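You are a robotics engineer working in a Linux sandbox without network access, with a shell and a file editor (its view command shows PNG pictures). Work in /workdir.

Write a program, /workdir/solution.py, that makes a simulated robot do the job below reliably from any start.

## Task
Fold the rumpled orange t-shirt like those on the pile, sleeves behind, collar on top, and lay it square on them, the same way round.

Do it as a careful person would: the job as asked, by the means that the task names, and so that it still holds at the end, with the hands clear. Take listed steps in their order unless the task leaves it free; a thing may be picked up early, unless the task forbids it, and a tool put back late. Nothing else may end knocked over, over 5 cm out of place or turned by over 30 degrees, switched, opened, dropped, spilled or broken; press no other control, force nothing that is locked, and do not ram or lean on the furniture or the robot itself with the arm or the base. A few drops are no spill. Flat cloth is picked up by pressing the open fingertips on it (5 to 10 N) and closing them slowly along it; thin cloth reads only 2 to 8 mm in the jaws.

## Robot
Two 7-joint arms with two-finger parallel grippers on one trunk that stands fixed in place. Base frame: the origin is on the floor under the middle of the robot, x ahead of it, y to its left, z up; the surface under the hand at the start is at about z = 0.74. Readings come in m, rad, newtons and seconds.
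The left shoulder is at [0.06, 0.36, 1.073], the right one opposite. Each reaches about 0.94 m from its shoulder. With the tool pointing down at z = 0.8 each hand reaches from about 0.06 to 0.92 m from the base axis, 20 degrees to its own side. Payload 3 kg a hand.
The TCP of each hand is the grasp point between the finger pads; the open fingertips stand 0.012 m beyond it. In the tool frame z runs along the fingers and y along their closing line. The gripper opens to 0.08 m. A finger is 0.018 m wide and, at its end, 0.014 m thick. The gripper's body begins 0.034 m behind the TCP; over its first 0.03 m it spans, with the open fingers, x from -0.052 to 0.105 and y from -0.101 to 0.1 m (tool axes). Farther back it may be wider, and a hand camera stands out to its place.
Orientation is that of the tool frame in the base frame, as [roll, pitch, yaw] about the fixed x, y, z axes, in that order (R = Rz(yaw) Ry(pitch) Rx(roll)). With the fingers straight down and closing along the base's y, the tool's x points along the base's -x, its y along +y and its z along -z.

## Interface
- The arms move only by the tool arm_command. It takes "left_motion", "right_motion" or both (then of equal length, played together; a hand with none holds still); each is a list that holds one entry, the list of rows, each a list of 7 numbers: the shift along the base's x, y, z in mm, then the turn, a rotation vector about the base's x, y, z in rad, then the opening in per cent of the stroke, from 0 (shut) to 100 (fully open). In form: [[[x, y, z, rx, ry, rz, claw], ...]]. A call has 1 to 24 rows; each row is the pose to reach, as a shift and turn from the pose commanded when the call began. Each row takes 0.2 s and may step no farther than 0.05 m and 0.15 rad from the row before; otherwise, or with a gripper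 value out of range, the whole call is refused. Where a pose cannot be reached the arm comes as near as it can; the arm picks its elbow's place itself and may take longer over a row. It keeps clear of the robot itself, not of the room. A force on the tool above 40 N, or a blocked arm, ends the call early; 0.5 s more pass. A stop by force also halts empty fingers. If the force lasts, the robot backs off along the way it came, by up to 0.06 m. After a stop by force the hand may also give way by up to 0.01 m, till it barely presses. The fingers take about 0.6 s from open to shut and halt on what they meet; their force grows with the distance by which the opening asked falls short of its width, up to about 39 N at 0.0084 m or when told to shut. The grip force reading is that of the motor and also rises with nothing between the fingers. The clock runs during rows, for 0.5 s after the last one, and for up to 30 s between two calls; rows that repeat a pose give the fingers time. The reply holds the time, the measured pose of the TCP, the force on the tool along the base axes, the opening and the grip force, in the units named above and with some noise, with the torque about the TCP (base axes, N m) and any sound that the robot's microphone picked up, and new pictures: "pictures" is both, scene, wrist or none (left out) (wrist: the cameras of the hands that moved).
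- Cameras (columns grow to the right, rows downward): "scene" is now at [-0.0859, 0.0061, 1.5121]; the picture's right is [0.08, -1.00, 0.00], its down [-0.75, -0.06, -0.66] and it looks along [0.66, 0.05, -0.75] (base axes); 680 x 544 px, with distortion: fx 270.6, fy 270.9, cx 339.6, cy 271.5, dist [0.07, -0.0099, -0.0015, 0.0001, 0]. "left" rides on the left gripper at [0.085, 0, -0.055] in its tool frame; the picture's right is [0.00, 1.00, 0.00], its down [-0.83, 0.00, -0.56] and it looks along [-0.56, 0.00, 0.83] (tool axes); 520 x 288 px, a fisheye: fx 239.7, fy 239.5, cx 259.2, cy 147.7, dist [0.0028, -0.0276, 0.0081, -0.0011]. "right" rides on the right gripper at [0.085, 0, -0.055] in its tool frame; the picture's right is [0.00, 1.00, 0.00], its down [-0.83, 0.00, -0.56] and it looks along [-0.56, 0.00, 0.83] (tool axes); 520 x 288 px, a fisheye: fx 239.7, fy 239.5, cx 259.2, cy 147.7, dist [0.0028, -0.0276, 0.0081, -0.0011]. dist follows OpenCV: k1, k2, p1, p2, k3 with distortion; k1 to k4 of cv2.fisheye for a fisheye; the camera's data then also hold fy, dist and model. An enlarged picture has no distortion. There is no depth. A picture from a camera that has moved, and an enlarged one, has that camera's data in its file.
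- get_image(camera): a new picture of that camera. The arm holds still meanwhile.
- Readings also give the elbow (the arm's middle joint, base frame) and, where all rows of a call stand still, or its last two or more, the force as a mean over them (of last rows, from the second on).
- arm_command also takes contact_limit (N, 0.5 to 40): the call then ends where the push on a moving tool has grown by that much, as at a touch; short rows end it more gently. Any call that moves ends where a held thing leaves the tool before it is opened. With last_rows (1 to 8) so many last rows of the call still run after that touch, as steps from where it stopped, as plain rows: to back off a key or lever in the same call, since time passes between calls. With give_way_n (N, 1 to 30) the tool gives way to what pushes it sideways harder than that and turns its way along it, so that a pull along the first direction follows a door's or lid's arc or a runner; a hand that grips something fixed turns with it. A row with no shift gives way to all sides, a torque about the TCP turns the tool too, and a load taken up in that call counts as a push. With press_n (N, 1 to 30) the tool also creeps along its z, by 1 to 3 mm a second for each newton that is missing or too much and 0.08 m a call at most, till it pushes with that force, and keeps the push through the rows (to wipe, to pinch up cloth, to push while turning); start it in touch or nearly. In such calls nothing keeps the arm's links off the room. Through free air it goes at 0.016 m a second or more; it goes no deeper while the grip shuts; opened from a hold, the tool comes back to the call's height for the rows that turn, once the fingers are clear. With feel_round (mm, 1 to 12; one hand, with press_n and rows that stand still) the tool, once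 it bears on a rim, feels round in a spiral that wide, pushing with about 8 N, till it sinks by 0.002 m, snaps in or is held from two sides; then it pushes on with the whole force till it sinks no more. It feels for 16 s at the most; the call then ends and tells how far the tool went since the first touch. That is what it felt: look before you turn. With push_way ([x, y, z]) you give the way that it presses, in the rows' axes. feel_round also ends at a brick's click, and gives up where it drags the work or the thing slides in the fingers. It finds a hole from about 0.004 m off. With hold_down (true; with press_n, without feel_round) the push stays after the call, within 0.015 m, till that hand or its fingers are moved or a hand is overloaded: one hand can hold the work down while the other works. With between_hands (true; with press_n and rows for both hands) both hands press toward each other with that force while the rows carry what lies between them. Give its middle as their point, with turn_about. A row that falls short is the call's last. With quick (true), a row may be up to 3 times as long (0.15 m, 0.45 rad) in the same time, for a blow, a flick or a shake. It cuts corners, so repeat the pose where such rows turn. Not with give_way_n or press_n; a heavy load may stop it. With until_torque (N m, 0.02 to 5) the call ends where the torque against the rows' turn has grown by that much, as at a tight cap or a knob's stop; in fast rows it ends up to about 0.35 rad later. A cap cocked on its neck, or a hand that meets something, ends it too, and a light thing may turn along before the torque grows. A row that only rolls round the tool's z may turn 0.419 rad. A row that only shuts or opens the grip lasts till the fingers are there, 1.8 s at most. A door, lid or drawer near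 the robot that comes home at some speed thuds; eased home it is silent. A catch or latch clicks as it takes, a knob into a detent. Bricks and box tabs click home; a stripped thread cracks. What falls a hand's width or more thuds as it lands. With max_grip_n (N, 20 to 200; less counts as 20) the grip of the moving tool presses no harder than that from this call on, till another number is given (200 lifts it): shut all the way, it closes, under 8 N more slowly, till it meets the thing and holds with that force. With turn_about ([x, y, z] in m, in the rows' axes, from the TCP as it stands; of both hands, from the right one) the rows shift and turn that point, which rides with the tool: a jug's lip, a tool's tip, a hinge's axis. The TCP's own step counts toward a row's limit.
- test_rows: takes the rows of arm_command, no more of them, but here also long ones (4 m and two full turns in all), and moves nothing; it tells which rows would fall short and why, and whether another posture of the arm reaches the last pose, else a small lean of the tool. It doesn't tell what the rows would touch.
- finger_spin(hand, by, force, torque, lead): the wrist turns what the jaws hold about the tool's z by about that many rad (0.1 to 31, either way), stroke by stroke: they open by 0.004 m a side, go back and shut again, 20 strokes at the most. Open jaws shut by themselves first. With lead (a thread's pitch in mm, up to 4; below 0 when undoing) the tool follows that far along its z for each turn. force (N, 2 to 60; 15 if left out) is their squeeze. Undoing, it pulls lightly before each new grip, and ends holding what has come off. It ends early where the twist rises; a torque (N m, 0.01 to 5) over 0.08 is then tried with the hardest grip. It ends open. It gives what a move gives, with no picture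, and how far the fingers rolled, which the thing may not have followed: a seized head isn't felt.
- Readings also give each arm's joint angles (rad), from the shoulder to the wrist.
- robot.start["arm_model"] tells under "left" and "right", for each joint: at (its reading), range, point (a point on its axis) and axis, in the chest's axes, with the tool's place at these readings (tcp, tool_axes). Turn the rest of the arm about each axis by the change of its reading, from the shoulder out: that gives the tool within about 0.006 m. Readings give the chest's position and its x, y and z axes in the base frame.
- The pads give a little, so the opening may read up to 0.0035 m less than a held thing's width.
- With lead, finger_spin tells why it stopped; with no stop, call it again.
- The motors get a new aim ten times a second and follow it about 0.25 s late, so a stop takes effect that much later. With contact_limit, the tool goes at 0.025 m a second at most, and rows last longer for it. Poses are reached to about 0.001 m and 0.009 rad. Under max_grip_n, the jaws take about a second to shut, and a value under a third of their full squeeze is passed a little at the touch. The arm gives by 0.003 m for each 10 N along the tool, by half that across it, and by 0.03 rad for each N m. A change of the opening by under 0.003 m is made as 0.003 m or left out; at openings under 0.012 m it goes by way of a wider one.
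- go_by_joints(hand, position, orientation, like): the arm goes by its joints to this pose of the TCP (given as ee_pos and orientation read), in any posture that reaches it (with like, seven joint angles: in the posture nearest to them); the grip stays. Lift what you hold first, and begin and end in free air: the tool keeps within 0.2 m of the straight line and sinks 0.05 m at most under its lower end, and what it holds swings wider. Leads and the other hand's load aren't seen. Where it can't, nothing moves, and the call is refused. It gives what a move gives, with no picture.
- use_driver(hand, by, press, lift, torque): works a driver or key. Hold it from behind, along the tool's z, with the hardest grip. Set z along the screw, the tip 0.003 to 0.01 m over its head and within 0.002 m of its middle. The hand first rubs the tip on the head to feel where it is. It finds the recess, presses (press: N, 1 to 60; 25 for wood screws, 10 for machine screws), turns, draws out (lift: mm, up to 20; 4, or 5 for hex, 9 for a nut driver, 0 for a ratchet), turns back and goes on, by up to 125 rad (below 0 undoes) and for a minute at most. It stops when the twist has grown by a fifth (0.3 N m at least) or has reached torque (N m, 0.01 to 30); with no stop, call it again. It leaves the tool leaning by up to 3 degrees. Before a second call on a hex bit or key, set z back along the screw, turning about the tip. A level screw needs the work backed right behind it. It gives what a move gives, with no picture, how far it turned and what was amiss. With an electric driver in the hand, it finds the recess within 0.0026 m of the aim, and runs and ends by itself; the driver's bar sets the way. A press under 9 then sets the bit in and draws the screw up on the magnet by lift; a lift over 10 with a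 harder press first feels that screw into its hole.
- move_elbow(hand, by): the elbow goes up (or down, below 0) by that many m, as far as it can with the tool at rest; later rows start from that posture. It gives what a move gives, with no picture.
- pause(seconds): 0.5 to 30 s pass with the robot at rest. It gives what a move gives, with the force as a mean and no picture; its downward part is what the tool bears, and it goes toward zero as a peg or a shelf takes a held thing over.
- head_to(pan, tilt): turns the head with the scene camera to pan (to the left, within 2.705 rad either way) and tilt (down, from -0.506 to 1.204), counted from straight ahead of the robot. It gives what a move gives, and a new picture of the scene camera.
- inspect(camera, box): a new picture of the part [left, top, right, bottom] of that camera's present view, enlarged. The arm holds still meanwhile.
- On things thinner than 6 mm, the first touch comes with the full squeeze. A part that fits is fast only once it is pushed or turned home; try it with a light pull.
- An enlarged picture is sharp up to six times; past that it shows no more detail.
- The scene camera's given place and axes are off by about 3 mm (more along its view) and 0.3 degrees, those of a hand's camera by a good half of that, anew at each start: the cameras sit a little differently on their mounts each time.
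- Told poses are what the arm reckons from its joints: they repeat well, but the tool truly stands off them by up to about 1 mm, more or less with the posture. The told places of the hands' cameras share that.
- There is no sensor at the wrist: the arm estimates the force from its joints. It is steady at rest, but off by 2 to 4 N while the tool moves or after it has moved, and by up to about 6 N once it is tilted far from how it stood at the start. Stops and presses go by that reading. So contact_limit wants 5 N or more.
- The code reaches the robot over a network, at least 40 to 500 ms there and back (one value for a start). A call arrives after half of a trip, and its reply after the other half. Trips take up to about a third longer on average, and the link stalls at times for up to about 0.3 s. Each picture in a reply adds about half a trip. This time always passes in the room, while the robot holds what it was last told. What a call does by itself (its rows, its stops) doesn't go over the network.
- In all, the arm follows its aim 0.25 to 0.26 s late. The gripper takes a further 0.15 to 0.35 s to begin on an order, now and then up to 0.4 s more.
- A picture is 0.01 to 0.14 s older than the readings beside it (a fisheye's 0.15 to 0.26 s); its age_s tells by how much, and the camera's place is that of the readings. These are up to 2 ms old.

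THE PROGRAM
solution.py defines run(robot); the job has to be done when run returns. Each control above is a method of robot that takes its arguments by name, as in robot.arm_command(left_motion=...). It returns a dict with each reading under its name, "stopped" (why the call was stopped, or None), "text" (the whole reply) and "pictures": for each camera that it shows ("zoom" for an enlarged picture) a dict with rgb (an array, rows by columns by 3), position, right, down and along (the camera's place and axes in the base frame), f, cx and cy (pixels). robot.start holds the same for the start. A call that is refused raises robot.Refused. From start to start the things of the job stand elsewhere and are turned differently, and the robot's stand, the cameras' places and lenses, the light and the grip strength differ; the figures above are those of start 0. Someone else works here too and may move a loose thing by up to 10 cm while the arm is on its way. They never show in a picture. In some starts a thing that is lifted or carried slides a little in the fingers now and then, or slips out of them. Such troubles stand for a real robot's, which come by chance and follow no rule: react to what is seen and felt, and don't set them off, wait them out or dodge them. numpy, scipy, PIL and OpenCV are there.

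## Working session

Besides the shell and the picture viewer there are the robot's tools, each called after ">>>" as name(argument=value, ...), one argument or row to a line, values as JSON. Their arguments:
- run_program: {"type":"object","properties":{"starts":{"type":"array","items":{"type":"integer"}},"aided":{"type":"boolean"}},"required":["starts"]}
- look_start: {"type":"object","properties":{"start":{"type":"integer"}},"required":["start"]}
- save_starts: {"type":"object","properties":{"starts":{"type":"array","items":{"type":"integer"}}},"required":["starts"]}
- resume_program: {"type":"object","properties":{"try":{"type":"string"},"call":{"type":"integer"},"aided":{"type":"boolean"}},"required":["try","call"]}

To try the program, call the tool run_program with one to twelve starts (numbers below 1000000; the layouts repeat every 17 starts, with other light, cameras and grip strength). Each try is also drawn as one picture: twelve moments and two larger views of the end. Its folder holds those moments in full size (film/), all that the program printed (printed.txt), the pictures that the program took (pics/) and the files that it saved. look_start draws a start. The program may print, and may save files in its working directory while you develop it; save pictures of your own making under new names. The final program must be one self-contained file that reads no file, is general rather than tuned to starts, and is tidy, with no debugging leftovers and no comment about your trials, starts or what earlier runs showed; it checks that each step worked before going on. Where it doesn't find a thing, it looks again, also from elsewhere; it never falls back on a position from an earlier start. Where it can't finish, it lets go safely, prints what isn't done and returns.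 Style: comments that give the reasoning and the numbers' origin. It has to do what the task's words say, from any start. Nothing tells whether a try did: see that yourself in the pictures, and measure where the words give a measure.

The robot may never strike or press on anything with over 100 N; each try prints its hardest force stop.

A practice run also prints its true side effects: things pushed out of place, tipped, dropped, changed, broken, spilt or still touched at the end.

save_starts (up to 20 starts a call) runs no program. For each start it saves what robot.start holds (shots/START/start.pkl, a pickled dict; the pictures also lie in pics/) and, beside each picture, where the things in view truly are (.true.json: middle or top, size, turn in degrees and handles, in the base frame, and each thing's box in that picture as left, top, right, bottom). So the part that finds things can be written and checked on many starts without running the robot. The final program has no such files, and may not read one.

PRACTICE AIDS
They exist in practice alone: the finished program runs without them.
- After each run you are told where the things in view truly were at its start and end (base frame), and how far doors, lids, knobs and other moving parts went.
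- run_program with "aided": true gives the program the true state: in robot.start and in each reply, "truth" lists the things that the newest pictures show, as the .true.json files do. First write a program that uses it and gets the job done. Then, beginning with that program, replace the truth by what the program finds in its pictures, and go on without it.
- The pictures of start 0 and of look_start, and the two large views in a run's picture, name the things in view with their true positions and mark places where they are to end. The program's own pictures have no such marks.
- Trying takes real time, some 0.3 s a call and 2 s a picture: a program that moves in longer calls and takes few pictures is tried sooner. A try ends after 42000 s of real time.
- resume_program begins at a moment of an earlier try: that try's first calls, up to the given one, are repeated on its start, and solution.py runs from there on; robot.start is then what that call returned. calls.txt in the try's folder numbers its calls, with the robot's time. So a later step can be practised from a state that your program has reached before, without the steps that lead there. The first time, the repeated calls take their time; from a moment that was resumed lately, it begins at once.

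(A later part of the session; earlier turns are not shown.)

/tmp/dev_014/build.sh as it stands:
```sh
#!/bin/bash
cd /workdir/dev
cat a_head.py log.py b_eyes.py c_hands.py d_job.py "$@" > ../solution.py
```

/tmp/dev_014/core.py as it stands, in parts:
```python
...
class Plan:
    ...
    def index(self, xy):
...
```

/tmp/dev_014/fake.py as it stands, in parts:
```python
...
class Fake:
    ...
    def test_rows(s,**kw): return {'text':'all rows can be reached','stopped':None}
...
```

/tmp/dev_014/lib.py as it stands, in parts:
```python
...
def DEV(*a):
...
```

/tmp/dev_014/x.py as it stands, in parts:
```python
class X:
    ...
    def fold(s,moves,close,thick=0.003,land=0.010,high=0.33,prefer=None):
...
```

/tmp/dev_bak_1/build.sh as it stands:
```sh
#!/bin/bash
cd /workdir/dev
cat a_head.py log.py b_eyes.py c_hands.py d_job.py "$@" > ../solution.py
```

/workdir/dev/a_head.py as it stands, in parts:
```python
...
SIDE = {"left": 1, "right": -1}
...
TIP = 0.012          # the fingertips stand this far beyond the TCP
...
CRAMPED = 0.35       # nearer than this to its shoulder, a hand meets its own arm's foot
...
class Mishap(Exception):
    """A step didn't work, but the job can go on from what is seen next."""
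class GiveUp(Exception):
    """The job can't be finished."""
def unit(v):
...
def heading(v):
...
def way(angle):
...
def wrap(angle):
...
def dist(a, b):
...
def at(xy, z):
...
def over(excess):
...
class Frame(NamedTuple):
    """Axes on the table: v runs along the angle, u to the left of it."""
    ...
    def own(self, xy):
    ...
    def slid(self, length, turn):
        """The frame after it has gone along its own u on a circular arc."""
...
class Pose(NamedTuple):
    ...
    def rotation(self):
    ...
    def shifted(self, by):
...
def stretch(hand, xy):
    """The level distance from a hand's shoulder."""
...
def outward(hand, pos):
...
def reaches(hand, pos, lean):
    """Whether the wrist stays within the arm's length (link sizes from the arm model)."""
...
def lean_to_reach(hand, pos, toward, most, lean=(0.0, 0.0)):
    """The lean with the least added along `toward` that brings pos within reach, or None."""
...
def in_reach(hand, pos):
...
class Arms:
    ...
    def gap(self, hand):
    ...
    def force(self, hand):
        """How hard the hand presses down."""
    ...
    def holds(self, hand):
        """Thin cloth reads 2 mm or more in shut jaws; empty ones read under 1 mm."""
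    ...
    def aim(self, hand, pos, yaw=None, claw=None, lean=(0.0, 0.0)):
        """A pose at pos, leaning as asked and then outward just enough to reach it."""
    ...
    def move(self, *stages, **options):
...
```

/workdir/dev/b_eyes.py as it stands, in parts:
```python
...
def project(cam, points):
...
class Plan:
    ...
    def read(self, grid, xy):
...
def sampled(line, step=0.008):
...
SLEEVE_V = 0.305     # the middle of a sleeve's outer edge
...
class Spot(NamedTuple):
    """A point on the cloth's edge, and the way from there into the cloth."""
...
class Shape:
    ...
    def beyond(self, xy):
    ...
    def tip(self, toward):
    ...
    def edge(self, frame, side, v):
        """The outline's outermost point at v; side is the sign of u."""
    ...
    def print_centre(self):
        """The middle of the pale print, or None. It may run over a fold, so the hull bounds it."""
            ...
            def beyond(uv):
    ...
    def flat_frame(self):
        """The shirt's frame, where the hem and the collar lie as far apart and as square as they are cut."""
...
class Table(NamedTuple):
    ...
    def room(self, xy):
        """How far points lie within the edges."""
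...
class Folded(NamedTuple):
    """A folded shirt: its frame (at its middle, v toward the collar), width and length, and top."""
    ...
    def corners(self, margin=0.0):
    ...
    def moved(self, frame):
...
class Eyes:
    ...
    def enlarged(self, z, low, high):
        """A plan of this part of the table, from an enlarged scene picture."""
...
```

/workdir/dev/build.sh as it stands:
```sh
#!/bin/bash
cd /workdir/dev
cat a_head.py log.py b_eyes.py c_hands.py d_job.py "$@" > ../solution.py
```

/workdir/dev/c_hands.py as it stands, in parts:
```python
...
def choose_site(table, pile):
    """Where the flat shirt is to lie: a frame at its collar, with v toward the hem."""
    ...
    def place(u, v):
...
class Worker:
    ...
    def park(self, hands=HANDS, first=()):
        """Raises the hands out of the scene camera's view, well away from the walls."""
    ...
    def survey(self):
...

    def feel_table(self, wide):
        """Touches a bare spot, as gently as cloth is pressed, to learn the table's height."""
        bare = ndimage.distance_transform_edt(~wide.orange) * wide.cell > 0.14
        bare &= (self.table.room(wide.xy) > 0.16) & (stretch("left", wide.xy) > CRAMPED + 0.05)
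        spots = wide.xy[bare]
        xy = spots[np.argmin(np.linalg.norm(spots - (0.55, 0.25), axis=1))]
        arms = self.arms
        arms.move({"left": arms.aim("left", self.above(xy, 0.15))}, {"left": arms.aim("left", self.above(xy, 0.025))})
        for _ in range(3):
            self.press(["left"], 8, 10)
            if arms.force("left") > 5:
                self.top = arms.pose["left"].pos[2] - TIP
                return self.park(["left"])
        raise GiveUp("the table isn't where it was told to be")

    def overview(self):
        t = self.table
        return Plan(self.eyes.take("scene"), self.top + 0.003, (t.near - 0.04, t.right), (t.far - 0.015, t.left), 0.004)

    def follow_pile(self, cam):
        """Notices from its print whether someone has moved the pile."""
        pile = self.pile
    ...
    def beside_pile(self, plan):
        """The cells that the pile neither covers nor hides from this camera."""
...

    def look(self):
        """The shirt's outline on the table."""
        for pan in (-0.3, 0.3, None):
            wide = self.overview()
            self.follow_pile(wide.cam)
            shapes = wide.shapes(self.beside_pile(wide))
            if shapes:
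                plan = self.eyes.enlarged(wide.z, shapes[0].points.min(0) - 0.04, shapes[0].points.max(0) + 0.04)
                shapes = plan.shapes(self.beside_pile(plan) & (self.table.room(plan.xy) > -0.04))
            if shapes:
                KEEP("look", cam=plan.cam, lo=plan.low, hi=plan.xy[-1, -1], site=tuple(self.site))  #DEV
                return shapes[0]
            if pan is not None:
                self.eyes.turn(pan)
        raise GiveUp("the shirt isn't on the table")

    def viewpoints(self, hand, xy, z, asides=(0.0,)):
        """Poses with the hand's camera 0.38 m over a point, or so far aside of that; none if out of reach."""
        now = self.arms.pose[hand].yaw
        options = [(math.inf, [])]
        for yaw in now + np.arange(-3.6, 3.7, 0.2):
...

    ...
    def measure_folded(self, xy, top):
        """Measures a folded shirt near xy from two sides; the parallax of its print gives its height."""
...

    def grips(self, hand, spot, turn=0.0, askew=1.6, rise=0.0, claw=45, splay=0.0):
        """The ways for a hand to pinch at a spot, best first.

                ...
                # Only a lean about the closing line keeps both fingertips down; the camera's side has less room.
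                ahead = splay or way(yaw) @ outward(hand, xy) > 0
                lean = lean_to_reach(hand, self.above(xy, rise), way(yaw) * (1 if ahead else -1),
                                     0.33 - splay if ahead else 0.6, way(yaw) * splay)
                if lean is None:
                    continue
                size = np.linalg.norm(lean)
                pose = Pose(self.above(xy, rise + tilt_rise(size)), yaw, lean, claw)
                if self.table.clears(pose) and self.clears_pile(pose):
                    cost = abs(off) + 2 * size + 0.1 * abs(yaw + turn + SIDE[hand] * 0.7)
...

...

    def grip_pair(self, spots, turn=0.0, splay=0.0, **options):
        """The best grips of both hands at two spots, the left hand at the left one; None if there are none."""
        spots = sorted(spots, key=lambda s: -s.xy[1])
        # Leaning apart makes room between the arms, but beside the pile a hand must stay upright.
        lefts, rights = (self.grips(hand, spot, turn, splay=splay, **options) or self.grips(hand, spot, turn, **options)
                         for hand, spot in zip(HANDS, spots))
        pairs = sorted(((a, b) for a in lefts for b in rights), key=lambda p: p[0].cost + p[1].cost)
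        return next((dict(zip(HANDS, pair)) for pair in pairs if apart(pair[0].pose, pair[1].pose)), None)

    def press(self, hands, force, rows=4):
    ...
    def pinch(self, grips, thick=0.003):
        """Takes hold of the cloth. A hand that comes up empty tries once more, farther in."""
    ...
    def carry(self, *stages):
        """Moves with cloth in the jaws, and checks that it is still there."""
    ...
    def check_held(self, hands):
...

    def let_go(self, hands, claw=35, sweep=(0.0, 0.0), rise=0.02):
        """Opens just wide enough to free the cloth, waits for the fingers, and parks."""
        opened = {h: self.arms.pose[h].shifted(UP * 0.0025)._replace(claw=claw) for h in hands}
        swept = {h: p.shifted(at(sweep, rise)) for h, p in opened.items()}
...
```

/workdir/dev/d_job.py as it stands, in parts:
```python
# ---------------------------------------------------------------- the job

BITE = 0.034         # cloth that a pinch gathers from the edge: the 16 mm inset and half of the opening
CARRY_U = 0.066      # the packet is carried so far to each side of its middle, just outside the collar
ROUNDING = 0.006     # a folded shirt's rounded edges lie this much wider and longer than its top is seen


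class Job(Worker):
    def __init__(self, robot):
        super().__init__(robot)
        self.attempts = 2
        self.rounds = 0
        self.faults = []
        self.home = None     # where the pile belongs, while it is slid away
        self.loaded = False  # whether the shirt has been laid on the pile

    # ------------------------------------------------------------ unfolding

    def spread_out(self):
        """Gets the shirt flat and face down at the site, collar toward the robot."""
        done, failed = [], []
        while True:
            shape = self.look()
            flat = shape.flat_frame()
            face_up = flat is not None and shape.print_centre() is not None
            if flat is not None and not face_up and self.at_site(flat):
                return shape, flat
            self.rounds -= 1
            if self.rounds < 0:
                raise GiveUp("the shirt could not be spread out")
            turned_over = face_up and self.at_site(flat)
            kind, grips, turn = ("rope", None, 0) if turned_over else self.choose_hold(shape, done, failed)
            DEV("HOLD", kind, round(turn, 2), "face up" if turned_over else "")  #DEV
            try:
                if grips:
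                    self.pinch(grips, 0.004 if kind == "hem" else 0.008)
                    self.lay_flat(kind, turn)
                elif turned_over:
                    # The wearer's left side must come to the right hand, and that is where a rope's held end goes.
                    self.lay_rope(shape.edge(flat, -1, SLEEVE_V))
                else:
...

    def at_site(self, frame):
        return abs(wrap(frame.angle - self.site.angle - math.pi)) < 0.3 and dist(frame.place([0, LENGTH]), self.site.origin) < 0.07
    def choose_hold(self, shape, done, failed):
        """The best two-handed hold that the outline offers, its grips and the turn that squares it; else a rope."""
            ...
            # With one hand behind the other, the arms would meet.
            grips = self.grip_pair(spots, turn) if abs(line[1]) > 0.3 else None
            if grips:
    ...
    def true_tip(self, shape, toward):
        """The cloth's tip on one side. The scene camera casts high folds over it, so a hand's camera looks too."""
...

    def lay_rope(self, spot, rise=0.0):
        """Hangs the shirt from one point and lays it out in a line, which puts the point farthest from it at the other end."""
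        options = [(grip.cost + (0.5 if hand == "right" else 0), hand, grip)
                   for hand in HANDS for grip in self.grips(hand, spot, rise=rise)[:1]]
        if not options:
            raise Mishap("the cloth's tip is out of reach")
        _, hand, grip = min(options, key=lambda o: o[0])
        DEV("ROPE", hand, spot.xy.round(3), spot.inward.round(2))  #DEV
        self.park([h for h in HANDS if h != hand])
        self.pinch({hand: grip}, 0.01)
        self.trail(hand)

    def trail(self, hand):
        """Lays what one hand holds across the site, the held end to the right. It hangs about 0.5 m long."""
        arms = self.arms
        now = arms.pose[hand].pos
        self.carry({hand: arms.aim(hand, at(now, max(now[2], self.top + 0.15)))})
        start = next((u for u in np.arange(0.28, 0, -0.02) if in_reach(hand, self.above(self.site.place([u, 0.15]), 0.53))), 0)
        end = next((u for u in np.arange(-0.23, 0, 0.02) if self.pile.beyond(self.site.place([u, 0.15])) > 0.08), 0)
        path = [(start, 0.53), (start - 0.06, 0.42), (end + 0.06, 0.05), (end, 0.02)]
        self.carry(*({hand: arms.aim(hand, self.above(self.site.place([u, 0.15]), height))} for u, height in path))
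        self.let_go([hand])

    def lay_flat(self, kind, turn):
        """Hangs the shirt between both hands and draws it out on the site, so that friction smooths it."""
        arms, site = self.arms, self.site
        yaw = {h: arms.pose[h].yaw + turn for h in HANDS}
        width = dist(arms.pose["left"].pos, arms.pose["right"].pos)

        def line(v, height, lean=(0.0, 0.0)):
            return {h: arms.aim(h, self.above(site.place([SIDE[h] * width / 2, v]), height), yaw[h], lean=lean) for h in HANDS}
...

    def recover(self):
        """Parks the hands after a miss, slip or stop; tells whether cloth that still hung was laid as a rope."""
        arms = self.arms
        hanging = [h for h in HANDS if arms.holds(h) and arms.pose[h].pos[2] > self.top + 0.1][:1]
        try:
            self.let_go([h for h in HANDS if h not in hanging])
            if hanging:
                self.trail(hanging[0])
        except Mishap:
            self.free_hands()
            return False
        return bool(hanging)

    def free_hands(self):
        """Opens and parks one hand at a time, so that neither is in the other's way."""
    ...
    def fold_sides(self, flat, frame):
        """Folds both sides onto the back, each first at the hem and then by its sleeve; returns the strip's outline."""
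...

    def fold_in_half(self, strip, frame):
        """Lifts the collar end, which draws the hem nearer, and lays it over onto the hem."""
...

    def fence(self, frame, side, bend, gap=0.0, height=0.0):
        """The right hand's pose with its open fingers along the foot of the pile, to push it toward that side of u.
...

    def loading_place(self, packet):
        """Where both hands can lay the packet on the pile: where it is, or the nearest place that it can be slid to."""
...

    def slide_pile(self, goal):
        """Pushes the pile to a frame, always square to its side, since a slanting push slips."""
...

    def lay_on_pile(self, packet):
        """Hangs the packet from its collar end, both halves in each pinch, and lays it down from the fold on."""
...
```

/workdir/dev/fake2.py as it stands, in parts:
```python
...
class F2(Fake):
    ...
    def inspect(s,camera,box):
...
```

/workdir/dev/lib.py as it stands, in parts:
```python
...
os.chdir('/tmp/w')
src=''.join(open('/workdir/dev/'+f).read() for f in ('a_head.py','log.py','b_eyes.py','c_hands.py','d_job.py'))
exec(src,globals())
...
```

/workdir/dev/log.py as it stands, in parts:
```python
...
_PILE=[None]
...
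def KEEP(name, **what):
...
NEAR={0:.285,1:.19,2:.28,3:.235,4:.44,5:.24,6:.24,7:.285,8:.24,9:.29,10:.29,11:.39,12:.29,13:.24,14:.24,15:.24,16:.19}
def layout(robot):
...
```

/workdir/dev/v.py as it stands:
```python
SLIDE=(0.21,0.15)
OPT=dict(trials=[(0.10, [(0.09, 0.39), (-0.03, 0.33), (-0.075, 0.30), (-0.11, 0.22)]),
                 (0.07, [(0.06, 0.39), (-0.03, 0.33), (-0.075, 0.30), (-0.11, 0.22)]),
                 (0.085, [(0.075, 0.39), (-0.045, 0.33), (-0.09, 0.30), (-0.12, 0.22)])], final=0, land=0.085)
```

```bash
cd /workdir/dev; mkdir -p old/v24; cp a_head.py b_eyes.py c_hands.py d_job.py old/v24/
python3 - <<'E'
import re
c=open('c_hands.py').read()
old=c[c.index('    def feel_table'):c.index('    def overview')]
new='''    def feel_table(self, wide):
        """Learns the table's height at a bare spot."""
        bare = ndimage.distance_transform_edt(~wide.orange) * wide.cell > 0.14
        bare &= (self.table.room(wide.xy) > 0.16) & (stretch("left", wide.xy) > CRAMPED + 0.05)
        spots = wide.xy[bare]
        self.top = self.feel("left", spots[np.argmin(np.linalg.norm(spots - (0.55, 0.25), axis=1))], self.top)

    def feel(self, hand, xy, z):
        """The height of a top near z, by a touch as gentle as that on cloth."""
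        arms = self.arms
        arms.move(*({hand: arms.aim(hand, at(xy, z + TIP + height), claw=45)} for height in (0.15, 0.025)))
        for _ in range(4):
            self.press([hand], 8, 10)
            if arms.force(hand) > 5:
                z = arms.pose[hand].pos[2] - TIP
                DEV("felt", z, arms.force(hand))  #DEV
                self.park([hand])
                return z
        raise GiveUp("the hand feels nothing where a top should be")

'''
c=c.replace(old,new)
old=c[c.index('    def look(self)'):c.index('    def viewpoints')]
new='''    def look(self):
        """The shirt's outline on the table."""
        for pan in (-0.3, 0.3, None):
            wide = self.overview()
            self.follow_pile(wide.cam)
            shapes = wide.shapes(self.beside_pile(wide))
            if shapes:
                plan = self.eyes.enlarged(wide.z, shapes[0].points.min(0) - 0.04, shapes[0].points.max(0) + 0.04)
                shapes = plan.shapes(self.beside_pile(plan) & (self.table.room(plan.xy) > -0.04))
            if shapes:
                KEEP("look", cam=plan.cam, lo=plan.low, hi=plan.xy[-1, -1], site=tuple(self.site))  #DEV
                return shapes[0]
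            if pan is not None:
                self.eyes.turn(pan)
        raise GiveUp("the shirt isn't on the table")

'''
c=c.replace(old,new)
# the splay option of the pinch is no longer used
c=c.replace("rise=0.0, claw=45, splay=0.0):","rise=0.0):")
c=c.replace('''                ahead = splay or way(yaw) @ outward(hand, xy) > 0
                lean = lean_to_reach(hand, self.above(xy, rise), way(yaw) * (1 if ahead else -1),
                                     0.33 - splay if ahead else 0.6, way(yaw) * splay)
''','''                ahead = way(yaw) @ outward(hand, xy) > 0
                lean = lean_to_reach(hand, self.above(xy, rise), way(yaw) * (1 if ahead else -1), 0.33 if ahead else 0.6)
''')
c=c.replace("yaw, lean, claw)\n                if self.table.clears","yaw, lean, 45)\n                if self.table.clears")
c=c.replace("def grip_pair(self, spots, turn=0.0, splay=0.0, **options):","def grip_pair(self, spots, **options):")
c=c.replace('''        # Leaning apart makes room between the arms, but beside the pile a hand must stay upright.
        lefts, rights = (self.grips(hand, spot, turn, splay=splay, **options) or self.grips(hand, spot, turn, **options)
                         for hand, spot in zip(HANDS, spots))
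''','''        lefts, rights = (self.grips(hand, spot, **options) for hand, spot in zip(HANDS, spots))
''')
c=c.replace("def let_go(self, hands, claw=35, sweep=(0.0, 0.0), rise=0.02):","def let_go(self, hands, sweep=(0.0, 0.0), rise=0.02):").replace("_replace(claw=claw) for h in hands}","_replace(claw=35) for h in hands}")
open('c_hands.py','w').write(c)

d=open('d_job.py').read()
head='''# ---------------------------------------------------------------- the job

BITE = 0.034         # cloth that a pinch gathers from the edge: the 16 mm inset and half of the opening
HANG = 0.392         # the strip's length under the fingertips: the shirt's at the shoulders, less most of a bite
HALF_HOLD = 0.074    # half of the least distance at which two upright hands clear each other
SPLAY = 0.28         # hands that lean apart by this angle leave room between the arms and keep the strip's sides shut
ROUNDING = 0.006     # a folded shirt's rounded edges lie this much wider and longer than its top is seen


class Job(Worker):
    def __init__(self, robot):
        super().__init__(robot)
        self.attempts = VAR["attempts"]
        self.faults = []
        self.home = None     # where the pile belongs, while it is slid away
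        self.rise = None     # the pile's height over the table, as felt
        self.loaded = False  # whether the shirt may lie on the pile

    # ------------------------------------------------------------ unfolding

    def spread_out(self):
        """Gets the shirt flat and face down at the site, collar toward the robot; three or four rounds mostly do."""
        done, failed = [], []
        for _ in range(24):
            shape = self.look()
            flat = shape.flat_frame()
            in_place = flat is not None and self.at_site(flat)
            if in_place and shape.print_centre() is None:
                return shape, flat
            kind, grips, turn = ("rope", None, 0) if in_place else self.choose_hold(shape, done, failed)
            DEV("HOLD", kind, round(turn, 2), "face up" if in_place else "")  #DEV
            try:
                if grips:
                    self.pinch(grips, 0.004 if kind == "hem" else 0.008)
                    self.lay_flat(kind, turn)
                elif in_place:
                    # It lies face up. The wearer's left side must come to the right hand, where a rope's held end goes.
                    kind = self.lay_rope(shape.edge(flat, -1, SLEEVE_V))
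                else:
                    # After a failure, another side of the cloth is tried.
                    kind = self.lay_rope(self.true_tip(shape, way(2.0 * (failed.count("rope") // 2))))
                done, failed = done + [kind], []
            except Mishap as mishap:
                DEV("MISHAP", mishap)  #DEV
                failed.append(kind)
                laid = self.recover()
                if laid:
                    done, failed = done + [laid], []
        raise GiveUp("the shirt could not be spread out")

'''
mid1=d[d.index('    def at_site'):d.index('    def lay_rope')].replace("self.grip_pair(spots, turn)","self.grip_pair(spots, turn=turn)")
rope='''    def lay_rope(self, spot, rise=0.0):
        """Hangs the shirt from one point and lays it out in a line, which puts the point farthest from it at the other end."""
        options = [(grip.cost + (1.5 if hand == "right" else 0), hand, grip)
                   for hand in HANDS for grip in self.grips(hand, spot, rise=rise)[:1]]
        if not options:
            raise Mishap("the cloth's tip is out of reach")
        _, hand, grip = min(options, key=lambda o: o[0])
        DEV("ROPE", hand, spot.xy.round(3), spot.inward.round(2))  #DEV
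        self.park([h for h in HANDS if h != hand])
        self.pinch({hand: grip}, 0.02 if rise else 0.01)
        return self.trail(hand, rise)

    def trail(self, hand, rise=0.0):
        """Lays what one hand holds across the site, the held end to the right; tells what that makes of it.

        The shirt hangs about 0.5 m long. The right hand stays clear of the left arm, so it only makes a heap.
        """
        arms, site = self.arms, self.site
        now = arms.pose[hand].pos
        # Cloth on the pile is lifted nearly free first, so as not to drag the top shirt along.
        self.carry({hand: arms.aim(hand, at(now, max(now[2], self.top + (0.45 if rise else 0.15))))})
        end = next((u for u in np.arange(-0.23, 0.2, 0.02) if self.pile.beyond(site.place([u, 0.15])) > (0.14 if rise else 0.08)), 0.2)
        starts = np.arange(0.28 if hand == "left" else 0.0, 0, -0.02)
        start = next((u for u in starts if in_reach(hand, self.above(site.place([u, 0.15]), 0.53))), 0.0)
        path = [(start, 0.53), (start - 0.06, 0.42), (end + 0.06, 0.05), (end, 0.02)]
        self.carry(*({hand: arms.aim(hand, self.above(site.place([u, 0.15]), height))} for u, height in path))
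        self.let_go([hand])
        return "rope" if hand == "left" else "heap"

'''
mid2=d[d.index('    def lay_flat'):d.index('    def recover')]
rec='''    def recover(self):
        """Parks the hands after a miss, slip or stop. Cloth that still hangs is laid down first; tells as what."""
        arms = self.arms
        hanging = [h for h in HANDS if arms.holds(h) and arms.pose[h].pos[2] > self.top + 0.1][:1]
        try:
            self.let_go([h for h in HANDS if h not in hanging])
            return self.trail(hanging[0], self.rise if self.home else 0.0) if hanging else None
        except Mishap:
            self.free_hands()
            return None

'''
mid3=d[d.index('    def free_hands'):d.index('    def fold_in_half')]
fence=d[d.index('    def fence'):d.index('    def loading_place')]
slide=d[d.index('    def slide_pile'):d.index('    def lay_on_pile')]
half='''    def bar(self, frame, u, v, height, half=HALF_HOLD, splay=SPLAY, back=0.0, tilt=(0.0, 0.0)):
        """Both hands' poses side by side, the jaws closing along v; tilt sets the left one ahead and higher."""
        poses = {}
        for hand in HANDS:
            side = SIDE[hand]
            yaw = frame.angle - side * math.pi / 2
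            pos = self.above(frame.place([u + side * half, v + side * tilt[0] / 2]), height + side * tilt[1] / 2)
            poses[hand] = self.arms.aim(hand, pos, yaw, lean=way(yaw) * splay - way(frame.angle) * back)
        return poses

    def lift_strip(self, strip, frame):
        """Hangs the strip from its shoulders; returns the frame under the hands and half of their distance."""
        # The folding may have bent the strip, so the axis is taken anew from its collar half.
        middles = [(strip.edge(frame, 1, v).xy + strip.edge(frame, -1, v).xy) / 2 for v in (0.37, 0.35, 0.33, 0.2, 0.16, 0.12)]
        axis = Frame(np.mean(middles[:3], 0), heading(np.mean(middles[3:], 0) - np.mean(middles[:3], 0)))
        uv = axis.own(strip.rim)
        # Close to the shoulders' corners, the pinches take in the folded sides too, which would else swing open.
        half = max(HALF_HOLD, np.ptp(uv[uv[:, 1] < 0, 0]) / 2 - VAR["inset"])
        v = np.mean([uv[abs(uv[:, 0] - u) < 0.005, 1].min() for u in (half, -half)])
        self.pinch(self.grip_pair([Spot(axis.place([u, v]), way(axis.angle), False) for u in (half, -half)], askew=0.0), 0.007)
        DEV("lift", round(half, 3), round(v, 3), round(wrap(axis.angle - frame.angle - math.pi), 3), [self.arms.gap(h) for h in HANDS])  #DEV
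        under = Frame(axis.place([0, v + 0.26]), axis.angle)
        # Going toward the hem peels the strip off the table. Drawn apart, the shoulders take the sag out of the front.
        taut = half + VAR["spread"] / 2
        self.carry(self.bar(under, 0, -0.2, 0.1, half, 0.0), self.bar(under, 0, -0.11, 0.27, half, SPLAY * 0.7),
                   self.bar(under, 0, 0, self.rise + HANG + 0.025, taut))
        return under, taut

    def hem_offset(self, under):
        """How far to the left the hanging strip's lower end is, once it has stopped swinging."""
        self.arms.move({**self.arms.pose, "rows": 4})
        shape = self.look()
        # The outline is cast back from the table onto the upright plane through the hands.
        eye = shape.plan.cam["position"]
        near, rim = under.own(eye[:2]), under.own(shape.rim)
        share = near[1] / (near[1] - rim[:, 1])
        u, z = near[0] + share * (rim[:, 0] - near[0]), eye[2] + share * (shape.plan.z - eye[2])
        low = u[z < z.min() + 0.08]
        DEV("lower end", round((low.min() + low.max()) / 2, 3), "width", round(np.ptp(low), 3), "z", round(z.min() - self.top, 3))  #DEV
        self.check_held(HANDS)
        self.require(np.ptp(low) < self.pile.size[0] + 0.04, "a side of the strip has swung open")
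        return (low.min() + low.max()) / 2

    def fold_onto_pile(self, strip, frame):
        """Draws the hem half out on the pile and lays the collar half over it."""
        under, half = self.lift_strip(strip, frame)
        hanging = self.rise + HANG + 0.025
        # Unequal bites hang the strip askew. Raising a hand moves the hem about 1.5 times as far to its side.
        tilt = np.clip(-self.hem_offset(under) / 2, -0.012, 0.012)
        self.carry(self.bar(under, 0, 0, hanging, half, tilt=(0, tilt)))
        aside = -self.hem_offset(under)
        SNAP(self, under)  #DEV
        pile = self.pile.frame
        self.loaded = True
        above = self.bar(pile, aside, 0.085, hanging, half, tilt=(0, tilt))
        self.carry(above, {**above, "rows": 3})
        REL(self, "hang")  #DEV
        # This path drags the hem a little, which smooths that half and leaves it 0.187 m beyond the third point.
        path = ((0.075, HANG, 0.0), (VAR["hem"] - 0.14, 0.33, 0.2), (VAR["hem"] - 0.187, 0.3, 0.25), (VAR["hem"] - 0.2, 0.22, 0.25))
        self.carry(*({**self.bar(pile, aside * height / HANG, v, self.rise + height, half, back=back, tilt=(0, tilt)), "step": 0.03}
                     for v, height, back in path))
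        REL(self, "drawn")  #DEV
        # The collar half swings over on an arc about the fold.
        radius = 0.171
        self.carry(*(self.bar(pile, 0, VAR["land"] - radius * (1 - math.sin(t)), self.rise + 0.022 + 0.15 * math.cos(t), half, back=0.25,
                              tilt=(tilt * math.sin(t), tilt * math.cos(t))) for t in np.linspace(0, math.pi / 2, 5)))
        REL(self, "landed")  #DEV
        # The sweep unrolls what the jaws had gathered.
        self.let_go(HANDS, sweep=way(pile.angle) * 0.03, rise=VAR["rise"])
        REL(self, "end")  #DEV

    def check_on_pile(self):
        """The outline tells what overhangs the pile, and the print whether the shirt lies back from an edge."""
        pile = self.pile
        c = pile.frame.origin; KEEP("endraw", cam=self.eyes.enlarged(0.79, c - 0.16, c + 0.16).cam)  #DEV
        laid = self.measure_folded(pile.frame.origin, pile.top + 0.02)
        uv = pile.frame.own(laid.shape.rim)
        off = pile.frame.own(laid.print_at) - pile.frame.own(pile.print_at)
        DEV("laid", "low", uv.min(0).round(3), "high", uv.max(0).round(3), "off", off.round(3), "top", round(laid.top - pile.top, 3))  #DEV
        self.require(laid.top > pile.top + 0.008 and pile.beyond(laid.shape.rim).max() < 0.025 and abs(off).max() < 0.02,
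                     "the shirt doesn't lie square on the pile")

    # ------------------------------------------------------------ the pile

'''
load='''    def loading_place(self, strip):
        """Where both hands can work over the pile: where it is, or the nearest place that it can be slid to."""
        home = self.pile.frame

        def cost(length, bend):
            frame = home.slid(length, length * bend)
            pile = self.pile.moved(frame)
            far = stretch("left", frame.place([HALF_HOLD, 0.085]))
            # Up to 0.76 m the left hand reaches with its splay alone; beyond that it has to lean more and more.
            total = 0.25 * length + 0.03 * abs(length * bend) + 0.02 * (length > 0) + over(far - 0.76) + 5 * over(far - 0.82)
            total += 0.3 * over(abs(frame.angle - 0.15) - 0.43)
            total += 5 * over(VAR["near"] - stretch("right", frame.place([-HALF_HOLD, -0.12])))
            total += 5 * over(0.03 - self.table.room(pile.corners()).min())
            for share in np.linspace(0, 1, 4) if length else []:
                passing = self.pile.moved(home.slid(share * length, share * length * bend))
                total += 5 * over(0.04 - passing.beyond(strip.rim).min())
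                for side in (1, -1):
                    pose = self.fence(passing.frame, side, bend)
                    total += 5 * over(0.33 - stretch("right", pose.pos)) + (not reaches("right", pose.pos, pose.lean))
            return total

        options = [(0.0, 0.0)] + [(length, bend) for length in np.arange(0.06, 0.41, 0.02) for bend in np.arange(-4.5, 4.6, 0.5)]
        length, bend = min(options, key=lambda o: cost(*o))
        DEV("loading", round(length, 2), bend, round(cost(length, bend), 3), "far", stretch("left", home.slid(length, length * bend).place([HALF_HOLD, 0.085])).round(3))  #DEV
        return home.slid(length, length * bend)

'''
tail='''    def measure_pile(self):
        self.pile = self.measure_folded(self.pile.frame.origin, self.pile.top)

    def fetch_pile(self, strip):
        """The left hand seldom reaches the pile where it stands, so the pile comes nearer for the last fold."""
        self.measure_pile()
        self.home = self.pile.frame
        self.slide_pile(self.loading_place(strip))
        if self.pile.frame is not self.home:
            self.measure_pile()
        self.rise = self.feel("right", self.pile.frame.origin, self.pile.top) - self.top

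    def return_pile(self):
        if self.home is not None:
            self.slide_pile(self.home)
            self.home = None
        self.park()

    def take_off_pile(self):
        """Lifts a badly laid shirt off the pile: by what hangs down to the table, else by its collar."""
        pile = self.pile
        wide = self.overview()
        fallen = [shape for shape in wide.shapes(self.beside_pile(wide)) if shape.area > 0.015]
        if fallen:
            self.lay_rope(fallen[0].tip(unit(fallen[0].centre - pile.frame.origin)), 0.001)
        else:
            self.lay_rope(Spot(pile.frame.place([0, 0.07]), -way(pile.frame.angle), False), self.rise)
        self.loaded = False
        self.measure_pile()

    # ------------------------------------------------------------ the whole job

    def require(self, good, fault):
        """A fault starts the job anew; in the last attempt it is only noted."""
        if not good:
            DEV("FAULT", fault)  #DEV
            if self.attempts > 0:
                raise Mishap(fault)
            self.faults.append(fault)

    def attempt(self):
        if self.loaded:
            self.take_off_pile()
        self.return_pile()
        shape, frame = self.spread_out()
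        DEV("FLAT", self.arms.reading["t"])  #DEV
        strip = self.fold_sides(shape, frame)
        self.fetch_pile(strip)
        self.fold_onto_pile(strip, frame)
        self.check_on_pile()

    def do(self):
        self.survey()
        while True:
            self.attempts -= 1
            try:
                return self.attempt()
            except Mishap as mishap:
                DEV("RESTART", mishap)  #DEV
                self.recover()
                if self.attempts == 0:
                    raise


VAR = {}


def REL(job, name):  #DEV
    if not _TRUTH[0] or not _PILE[0]: return  #DEV
    t = _TRUTH[0]; xy, yaw, _ = _PILE[0][0]; f = Frame(np.array(xy), math.radians(yaw + 90))  #DEV
    DEV("REL", name, [(*f.own(np.array(q[:2])).round(3).tolist(), round(q[2] - 0.782, 3)) for q in t["own_corners"] + [t["neck"]]], "top", t["top_z"], _PILE[0])  #DEV


def SNAP(job, under):  #DEV
    uv = project(job.eyes.scene, [at(under.place([d, 0]), z) for d in (-0.17, 0.17) for z in (0.77, 1.24)])  #DEV
    KEEP("raw", cam=job.arms.robot.inspect(camera="scene", box=[int(v) for v in np.r_[np.maximum(uv.min(0), 0), uv.max(0)]])["pictures"]["zoom"])  #DEV


def VARY(k):  #DEV
    return dict(spread=(0.008, 0.016)[k % 2], **(dict(hem_line=0.086, line=0.091), dict(hem_line=0.091, line=0.096))[k // 2 % 2])  #DEV


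VAR.update(attempts=1, hem_v=0.045, hem_line=0.088, line=0.094, drawn=0.022, inset=0.022, spread=0.014, hem=0.082, land=0.066, rise=0.02, near=0.29)  #DEV


def run(robot):
    k = layout(robot)  #DEV
    VAR.update(VARY(k))  #DEV
    DEV(k, VAR)  #DEV
    job = Job(robot)
    try:
        job.do()
    except (Mishap, GiveUp) as reason:
        print("Not done:", reason)
        DEV("NOT DONE", reason)  #DEV
        job.free_hands()
    try:
        job.return_pile()
    except Mishap as reason:
        print("Not done: the pile isn't back in its place:", reason)
        job.free_hands()
    for fault in job.faults:
        print("Not done neatly:", fault)
'''
open('d_job.py','w').write(head+mid1+rope+mid2+rec+mid3+half+fence+load+slide+tail)
E
cat > t5.py <<'E'
import sys; sys.path.insert(0,'/workdir/dev')
from lib import *
import lib,types,pickle
lib.VERBOSE=False
P={0:(.529,-.428,32),1:(.411,-.374,33),2:(.582,-.482,-30),3:(.452,-.391,-14),4:(.706,-.412,16),5:(.585,-.509,-23),6:(.465,-.196,-9),7:(.615,-.278,-33),8:(.568,-.41,-5),9:(.461,-.435,-9),10:(.588,-.36,-23),11:(.639,-.433,6),12:(.525,-.298,-3),13:(.496,-.285,12),14:(.458,-.356,-25),15:(.497,-.406,-19),16:(.411,-.428,-31)}
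out={}
for k,(x,y,a) in P.items():
    j=Job.__new__(Job); j.top=.74; j.table=Table(NEAR[k],NEAR[k]+.7,-.7,.7)
    f=Frame(np.array([x,y]),math.radians(a)); j.pile=Folded(f,np.array([.177,.213]),.775,f.place([0,-.056]),None)
    site=choose_site(j.table,j.pile)
    c=site.place(np.array([(.095,0),(.095,.44),(-.095,.44),(-.095,0),(.095,0)]))
    st=types.SimpleNamespace(rim=sampled(c))
    g=j.loading_place(st); j.pile=j.pile.moved(g)
    spots=[Spot(site.place([u,.015]),way(site.angle),False) for u in (.074,-.074)]
    gp=j.grip_pair(spots,askew=0)
    out[k]=[*site.origin.round(3).tolist(),round(site.angle,2),*g.origin.round(3).tolist(),round(float(g.angle),2)]
    print(k,'site',site.origin.round(2),round(site.angle,1),'slide',round(dist(g.origin,f.origin),2),'turn',round(g.angle-f.angle,2),'to',g.origin.round(2),round(g.angle,2),'far',stretch('left',g.place([.074,.085])).round(3),'near',stretch('right',g.place([-.074,-.12])).round(3),'gap',j.pile.beyond(st.rim).min().round(3),gp and {h:(round(float(np.linalg.norm(q.pose.lean)),2),round(float(q.pose.yaw-site.angle),2)) for h,q in gp.items()})
open('v.py','w').write('PLANS=%r\n'%out)
E
cat lib.py; python3 t5.py
```

```text
# offline access to the current program's perception
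import os,sys,pickle,glob,re
os.chdir('/tmp/w')
src=''.join(open('/workdir/dev/'+f).read() for f in ('a_head.py','log.py','b_eyes.py','c_hands.py','d_job.py'))
exec(src,globals())
def DEV(*a):
    if VERBOSE: print(*a)
VERBOSE=True
def load(run,k,n):
    return pickle.load(open(glob.glob(f'/workdir/runs/{run}_start{k}/k{n:02d}_*.pkl')[0],'rb'))
def save(im,name='a'): cv2.imwrite(f'/workdir/pics/{name}.png',np.ascontiguousarray(im[...,::-1]))
0 site [0.35 0.05] -0.0 slide 0.1 turn 0.0 to [ 0.48 -0.34] 0.56 far 0.746 near 0.37 gap 0.123 {'left': (0.0, -1.57), 'right': (0.0, 1.57)}
1 site [0.32 0.08] -0.1 slide 0.0 turn 0.0 to [ 0.41 -0.37] 0.58 far 0.733 near 0.323 gap 0.153 {'left': (0.0, -1.57), 'right': (0.0, 1.57)}
2 site [0.34 0.06] -0.0 slide 0.23 turn 1.08 to [ 0.58 -0.25] 0.56 far 0.748 near 0.456 gap 0.065 {'left': (0.0, -1.57), 'right': (0.0, 1.57)}
3 site [0.35 0.07] -0.0 slide 0.08 turn 0.36 to [ 0.46 -0.31] 0.12 far 0.755 near 0.289 gap 0.168 {'left': (0.0, -1.57), 'right': (0.0, 1.57)}
4 site [0.44 0.01] -0.0 slide 0.16 turn 0.24 to [ 0.64 -0.26] 0.52 far 0.809 near 0.517 gap 0.039 {'left': (0.0, -1.57), 'right': (0.0, 1.57)}
5 site [0.34 0.06] -0.0 slide 0.23 turn 0.96 to [ 0.57 -0.28] 0.56 far 0.757 near 0.447 gap 0.082 {'left': (0.0, -1.57), 'right': (0.0, 1.57)}
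6 site [0.36 0.25] -0.6 slide 0.0 turn 0.0 to [ 0.46 -0.2 ] -0.16 far 0.705 near 0.296 gap 0.071 {'left': (0.0, -1.57), 'right': (0.0, 1.57)}
7 site [0.35 0.1 ] -0.1 slide 0.12 turn 0.54 to [ 0.65 -0.16] -0.04 far 0.816 near 0.485 gap 0.043 {'left': (0.0, -1.57), 'right': (0.0, 1.57)}
8 site [0.34 0.06] -0.0 slide 0.14 turn 0.49 to [ 0.55 -0.27] 0.4 far 0.755 near 0.406 gap 0.089 {'left': (0.0, -1.57), 'right': (0.0, 1.57)}
9 site [0.34 0.06] -0.0 slide 0.1 turn 0.4 to [ 0.46 -0.34] 0.24 far 0.76 near 0.308 gap 0.156 {'left': (0.0, -1.57), 'right': (0.0, 1.57)}
10 site [0.34 0.06] -0.0 slide 0.16 turn 0.72 to [ 0.59 -0.2 ] 0.32 far 0.754 near 0.446 gap 0.041 {'left': (0.0, -1.57), 'right': (0.0, 1.57)}
11 site [0.38 0.06] -0.0 slide 0.18 turn 0.45 to [ 0.58 -0.26] 0.55 far 0.758 near 0.459 gap 0.073 {'left': (0.0, -1.57), 'right': (0.0, 1.57)}
12 site [0.36 0.13] -0.2 slide 0.06 turn 0.06 to [ 0.53 -0.24] 0.01 far 0.76 near 0.35 gap 0.105 {'left': (0.0, -1.57), 'right': (0.0, 1.57)}
13 site [0.34 0.11] -0.2 slide 0.0 turn 0.0 to [ 0.5  -0.28] 0.21 far 0.749 near 0.335 gap 0.107 {'left': (0.0, -1.57), 'right': (0.0, 1.57)}
14 site [0.36 0.1 ] -0.0 slide 0.1 turn 0.35 to [ 0.48 -0.26] -0.09 far 0.756 near 0.3 gap 0.165 {'left': (0.0, -1.57), 'right': (0.0, 1.57)}
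15 site [0.34 0.08] -0.0 slide 0.12 turn 0.54 to [ 0.5  -0.29] 0.21 far 0.757 near 0.343 gap 0.139 {'left': (0.0, -1.57), 'right': (0.0, 1.57)}
16 site [0.32 0.02] -0.0 slide 0.2 turn 0.4 to [ 0.48 -0.24] -0.14 far 0.744 near 0.295 gap 0.057 {'left': (0.0, -1.57), 'right': (0.0, 1.57)}
```

```bash
cd /workdir/dev; cat > p6.py <<'E'


def run(robot):
    job = Job(robot); arms = job.arms; job.rise = 0.04
    job.park()

    def test(stages):
        rows = {h + "_motion": [[[*map(float, (st[h].pos - arms.pose[h].pos) * 1000), *map(float, (st[h].rotation() * arms.pose[h].rotation().inv()).as_rotvec()), 50] for st in stages]] for h in HANDS}
        return robot.test_rows(**rows)["text"]
    for k, (sx, sy, sa, x, y, a) in PLANS.items():
        site = Frame(np.array([sx, sy]), sa); under = Frame(site.place([0, 0.275]), sa)
        for d in ((0, 0, 0), (-0.02, 0, 0), (0.02, 0, 0), (0, -0.02, 0), (0, 0.02, 0), (0, 0, 0.1), (0, 0, -0.1)):
            pile = Frame(np.array([x + d[0], y + d[1]]), a + d[2]); half = 0.081; hang = 0.04 + HANG + 0.025
            st = [job.bar(under, 0, -0.244, 0.13, 0.074, 0), job.bar(under, 0, -0.235, 0.003, 0.074, 0), job.bar(under, 0, -0.2, 0.1, 0.074, 0), job.bar(under, 0, -0.11, 0.27, 0.074, SPLAY * 0.7),
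                  job.bar(under, 0, 0, hang, half), job.bar(pile, 0, 0.085, hang, half)]
            st += [job.bar(pile, 0, v, 0.04 + h, half, back=b) for v, h, b in ((0.075, HANG, 0.0), (-0.058, 0.33, 0.2), (-0.105, 0.3, 0.25), (-0.118, 0.22, 0.25))]
            st += [job.bar(pile, 0, 0.066 - 0.171 * (1 - math.sin(t)), 0.062 + 0.15 * math.cos(t), half, back=0.25) for t in np.linspace(0, math.pi / 2, 5)]
            st += [{h: p.shifted(at(way(pile.angle) * 0.03, 0.02)) for h, p in st[-1].items()}]
            DEV(k, d, [round(float(np.linalg.norm(st[i]["left"].lean)), 2) for i in (5, 14)], test(st).replace("\n", " / ")[:400])
E
./build.sh p6.py v.py
```

```text
(no output)
```

>>> run_program(
  starts=[1],
)

```text
start 1: the program crashed; ended at 3 s after 2 calls; force stops 0; side effects: none; picture: runs/028_start1/film.png
truly, at the start (base frame, m): orange t-shirt middle [0.414, 0.098, 0.768], its own corners (two of the hem, then the upper outer ends) [[0.387, 0.038, 0.742], [0.478, 0.054, 0.742], [0.509, 0.081, 0.741], [0.326, 0.065, 0.741]], the middle of its top edge [0.447, 0.194, 0.742], 21% lying open; folded orange t-shirt middle [0.411, -0.374, 0.771], turned -57.0 degrees; folded orange t-shirt middle [0.406, -0.375, 0.75], turned -59.0 degrees
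truly, at the end (base frame, m): orange t-shirt middle [0.414, 0.098, 0.768], its own corners (two of the hem, then the upper outer ends) [[0.387, 0.038, 0.742], [0.478, 0.054, 0.742], [0.509, 0.081, 0.741], [0.326, 0.065, 0.741]], the middle of its top edge [0.447, 0.194, 0.742], 21% lying open; folded orange t-shirt middle [0.411, -0.374, 0.771], turned -57.0 degrees; folded orange t-shirt middle [0.406, -0.375, 0.75], turned -59.0 degrees
Traceback (most recent call last):
  File "solution.py", line 1334, in run
    for k, (sx, sy, sa, x, y, a) in PLANS.items():
                                    ^^^^^
NameError: name 'PLANS' is not defined
```

```bash
cd /workdir/runs; d=$(ls -d 028*); grep -c "every row" $d/full.txt; grep -v "every row" $d/full.txt | cut -c1-330; grep "(0, 0, 0)" $d/full.txt | cut -c1-50
```

```text
0
[6s t=3.4] 7 rows   | l [0.5498, 0.3801, 1.0995] err=1 yaw=-0.50 lean=0.00 F=[-0.8, 0.1, 0.5] gap=0.036 g=0.0 q=[0.1, -0.2, -0.1, 2.2, -0.0, 1.1, -0.5] | r [0.5497, -0.3809, 1.1006] err=1 yaw=0.50 lean=0.00 F=[0.8, 1.8, 0.1] gap=0.036 g=0.0 q=[0.1, -0.2, -0.1, 2.2, -0.0, 1.1, -0.5]
```

```bash
cd /workdir/dev; sed -i "s#open('v.py'#open('/workdir/dev/v.py'#" t5.py; python3 t5.py >/dev/null; ./build.sh p6.py v.py; tail -c 200 ../solution.py
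```

```text
 -0.238, 0.01], 13: [0.345, 0.11, -0.2, 0.496, -0.285, 0.21], 14: [0.355, 0.1, -0.0, 0.484, -0.26, -0.09], 15: [0.345, 0.08, -0.0, 0.504, -0.288, 0.21], 16: [0.325, 0.02, -0.0, 0.477, -0.241, -0.14]}
```

>>> run_program(
  starts=[1],
  aided=true,
)

```text
start 1: the program ran to its end; ended at 11 s after 121 calls; force stops 0; side effects: none; picture: runs/029_start1/film.png
truly, at the start (base frame, m): orange t-shirt middle [0.414, 0.098, 0.768], its own corners (two of the hem, then the upper outer ends) [[0.387, 0.038, 0.742], [0.478, 0.054, 0.742], [0.509, 0.081, 0.741], [0.326, 0.065, 0.741]], the middle of its top edge [0.447, 0.194, 0.742], 21% lying open; folded orange t-shirt middle [0.411, -0.374, 0.771], turned -57.0 degrees; folded orange t-shirt middle [0.406, -0.375, 0.75], turned -59.0 degrees
truly, at the end (base frame, m): orange t-shirt middle [0.414, 0.098, 0.768], its own corners (two of the hem, then the upper outer ends) [[0.387, 0.038, 0.742], [0.478, 0.054, 0.742], [0.509, 0.081, 0.741], [0.326, 0.065, 0.741]], the middle of its top edge [0.447, 0.194, 0.742], 21% lying open; folded orange t-shirt middle [0.411, -0.374, 0.771], turned -57.0 degrees; folded orange t-shirt middle [0.406, -0.375, 0.75], turned -59.0 degrees
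```

```bash
cd /workdir/runs; d=$(ls -d 029*); grep -c "every row" $d/full.txt; grep -v "every row" $d/full.txt | cut -c1-330; grep "(0, 0, 0)" $d/full.txt | cut -c1-50
```

```text
112
[6s t=3.5] 7 rows   | l [0.5503, 0.3802, 1.0998] err=0 yaw=-0.50 lean=0.00 F=[-1.0, 0.4, 0.5] gap=0.036 g=0.0 q=[0.1, -0.2, -0.1, 2.2, -0.0, 1.1, -0.5] | r [0.5501, -0.38, 1.0999] err=0 yaw=0.50 lean=0.00 F=[1.1, 1.6, 0.4] gap=0.036 g=0.0 q=[0.1, -0.2, -0.1, 2.2, -0.0, 1.1, -0.5]
      T [[0.387, 0.038, 0.742], [0.478, 0.054, 0.742], [0.509, 0.081, 0.741], [0.326, 0.065, 0.741]] [0.447, 0.194, 0.742] 0.21 0.813
6 (0, 0, 0) [0.28, 0.38] left hand would fall short: row 6, 7, 14, 15, 16 (row 6: joint 1 at its end (1 is at the shoulder); short by 0.05 m and 0.087 rad; another posture of the arm reaches the last pose)
6 (-0.02, 0, 0) [0.28, 0.38] left hand would fall short: row 6, 7, 14, 15, 16 (row 6: joint 1 at its end (1 is at the shoulder); short by 0.033 m and 0.052 rad; another posture of the arm reaches the last pose)
6 (0.02, 0, 0) [0.28, 0.38] left hand would fall short: row 6, 7, 8, 14, 15, 16 (row 6: joint 1 at its end (1 is at the shoulder); short by 0.067 m and 0.105 rad; another posture of the arm reaches the last pose)
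6 (0, -0.02, 0) [0.28, 0.38] left hand would fall short: row 6, 7, 8, 13, 14, 15, 16 (row 6: joint 1 at its end (1 is at the shoulder); short by 0.077 m and 0.105 rad; another posture of the arm reaches the last pose)
6 (0, 0.02, 0) [0.28, 0.38] left hand would fall short: row 6, 16 (row 6: joint 1 at its end (1 is at the shoulder); short by 0.022 m and 0.035 rad; another posture of the arm reaches the last pose)
6 (0, 0, 0.1) [0.28, 0.38] left hand would fall short: row 6, 7, 15, 16 (row 6: joint 1 at its end (1 is at the shoulder); short by 0.022 m and 0.035 rad; another posture of the arm reaches the last pose)
6 (0, 0, -0.1) [0.28, 0.38] left hand would fall short: row 6, 7, 8, 13, 14, 15, 16 (row 6: joint 1 at its end (1 is at the shoulder); short by 0.075 m and 0.087 rad; another posture of the arm reaches the last pose)
0 (0, 0, 0) [0.28, 0.38] every row is in reach
1 (0, 0, 0) [0.28, 0.38] every row is in reach
2 (0, 0, 0) [0.28, 0.38] every row is in reach
3 (0, 0, 0) [0.3, 0.38] every row is in reach
4 (0, 0, 0) [0.5, 0.38] every row is in reach
5 (0, 0, 0) [0.28, 0.38] every row is in reach
6 (0, 0, 0) [0.28, 0.38] left hand would fall shor
7 (0, 0, 0) [0.6, 0.4] every row is in reach
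8 (0, 0, 0) [0.28, 0.38] every row is in reach
9 (0, 0, 0) [0.3, 0.38] every row is in reach
10 (0, 0, 0) [0.3, 0.38] every row is in reach
11 (0, 0, 0) [0.28, 0.38] every row is in reach
12 (0, 0, 0) [0.34, 0.38] every row is in reach
13 (0, 0, 0) [0.28, 0.38] every row is in reach
14 (0, 0, 0) [0.33, 0.38] every row is in reach
15 (0, 0, 0) [0.3, 0.38] every row is in reach
16 (0, 0, 0) [0.31, 0.38] every row is in reach
```

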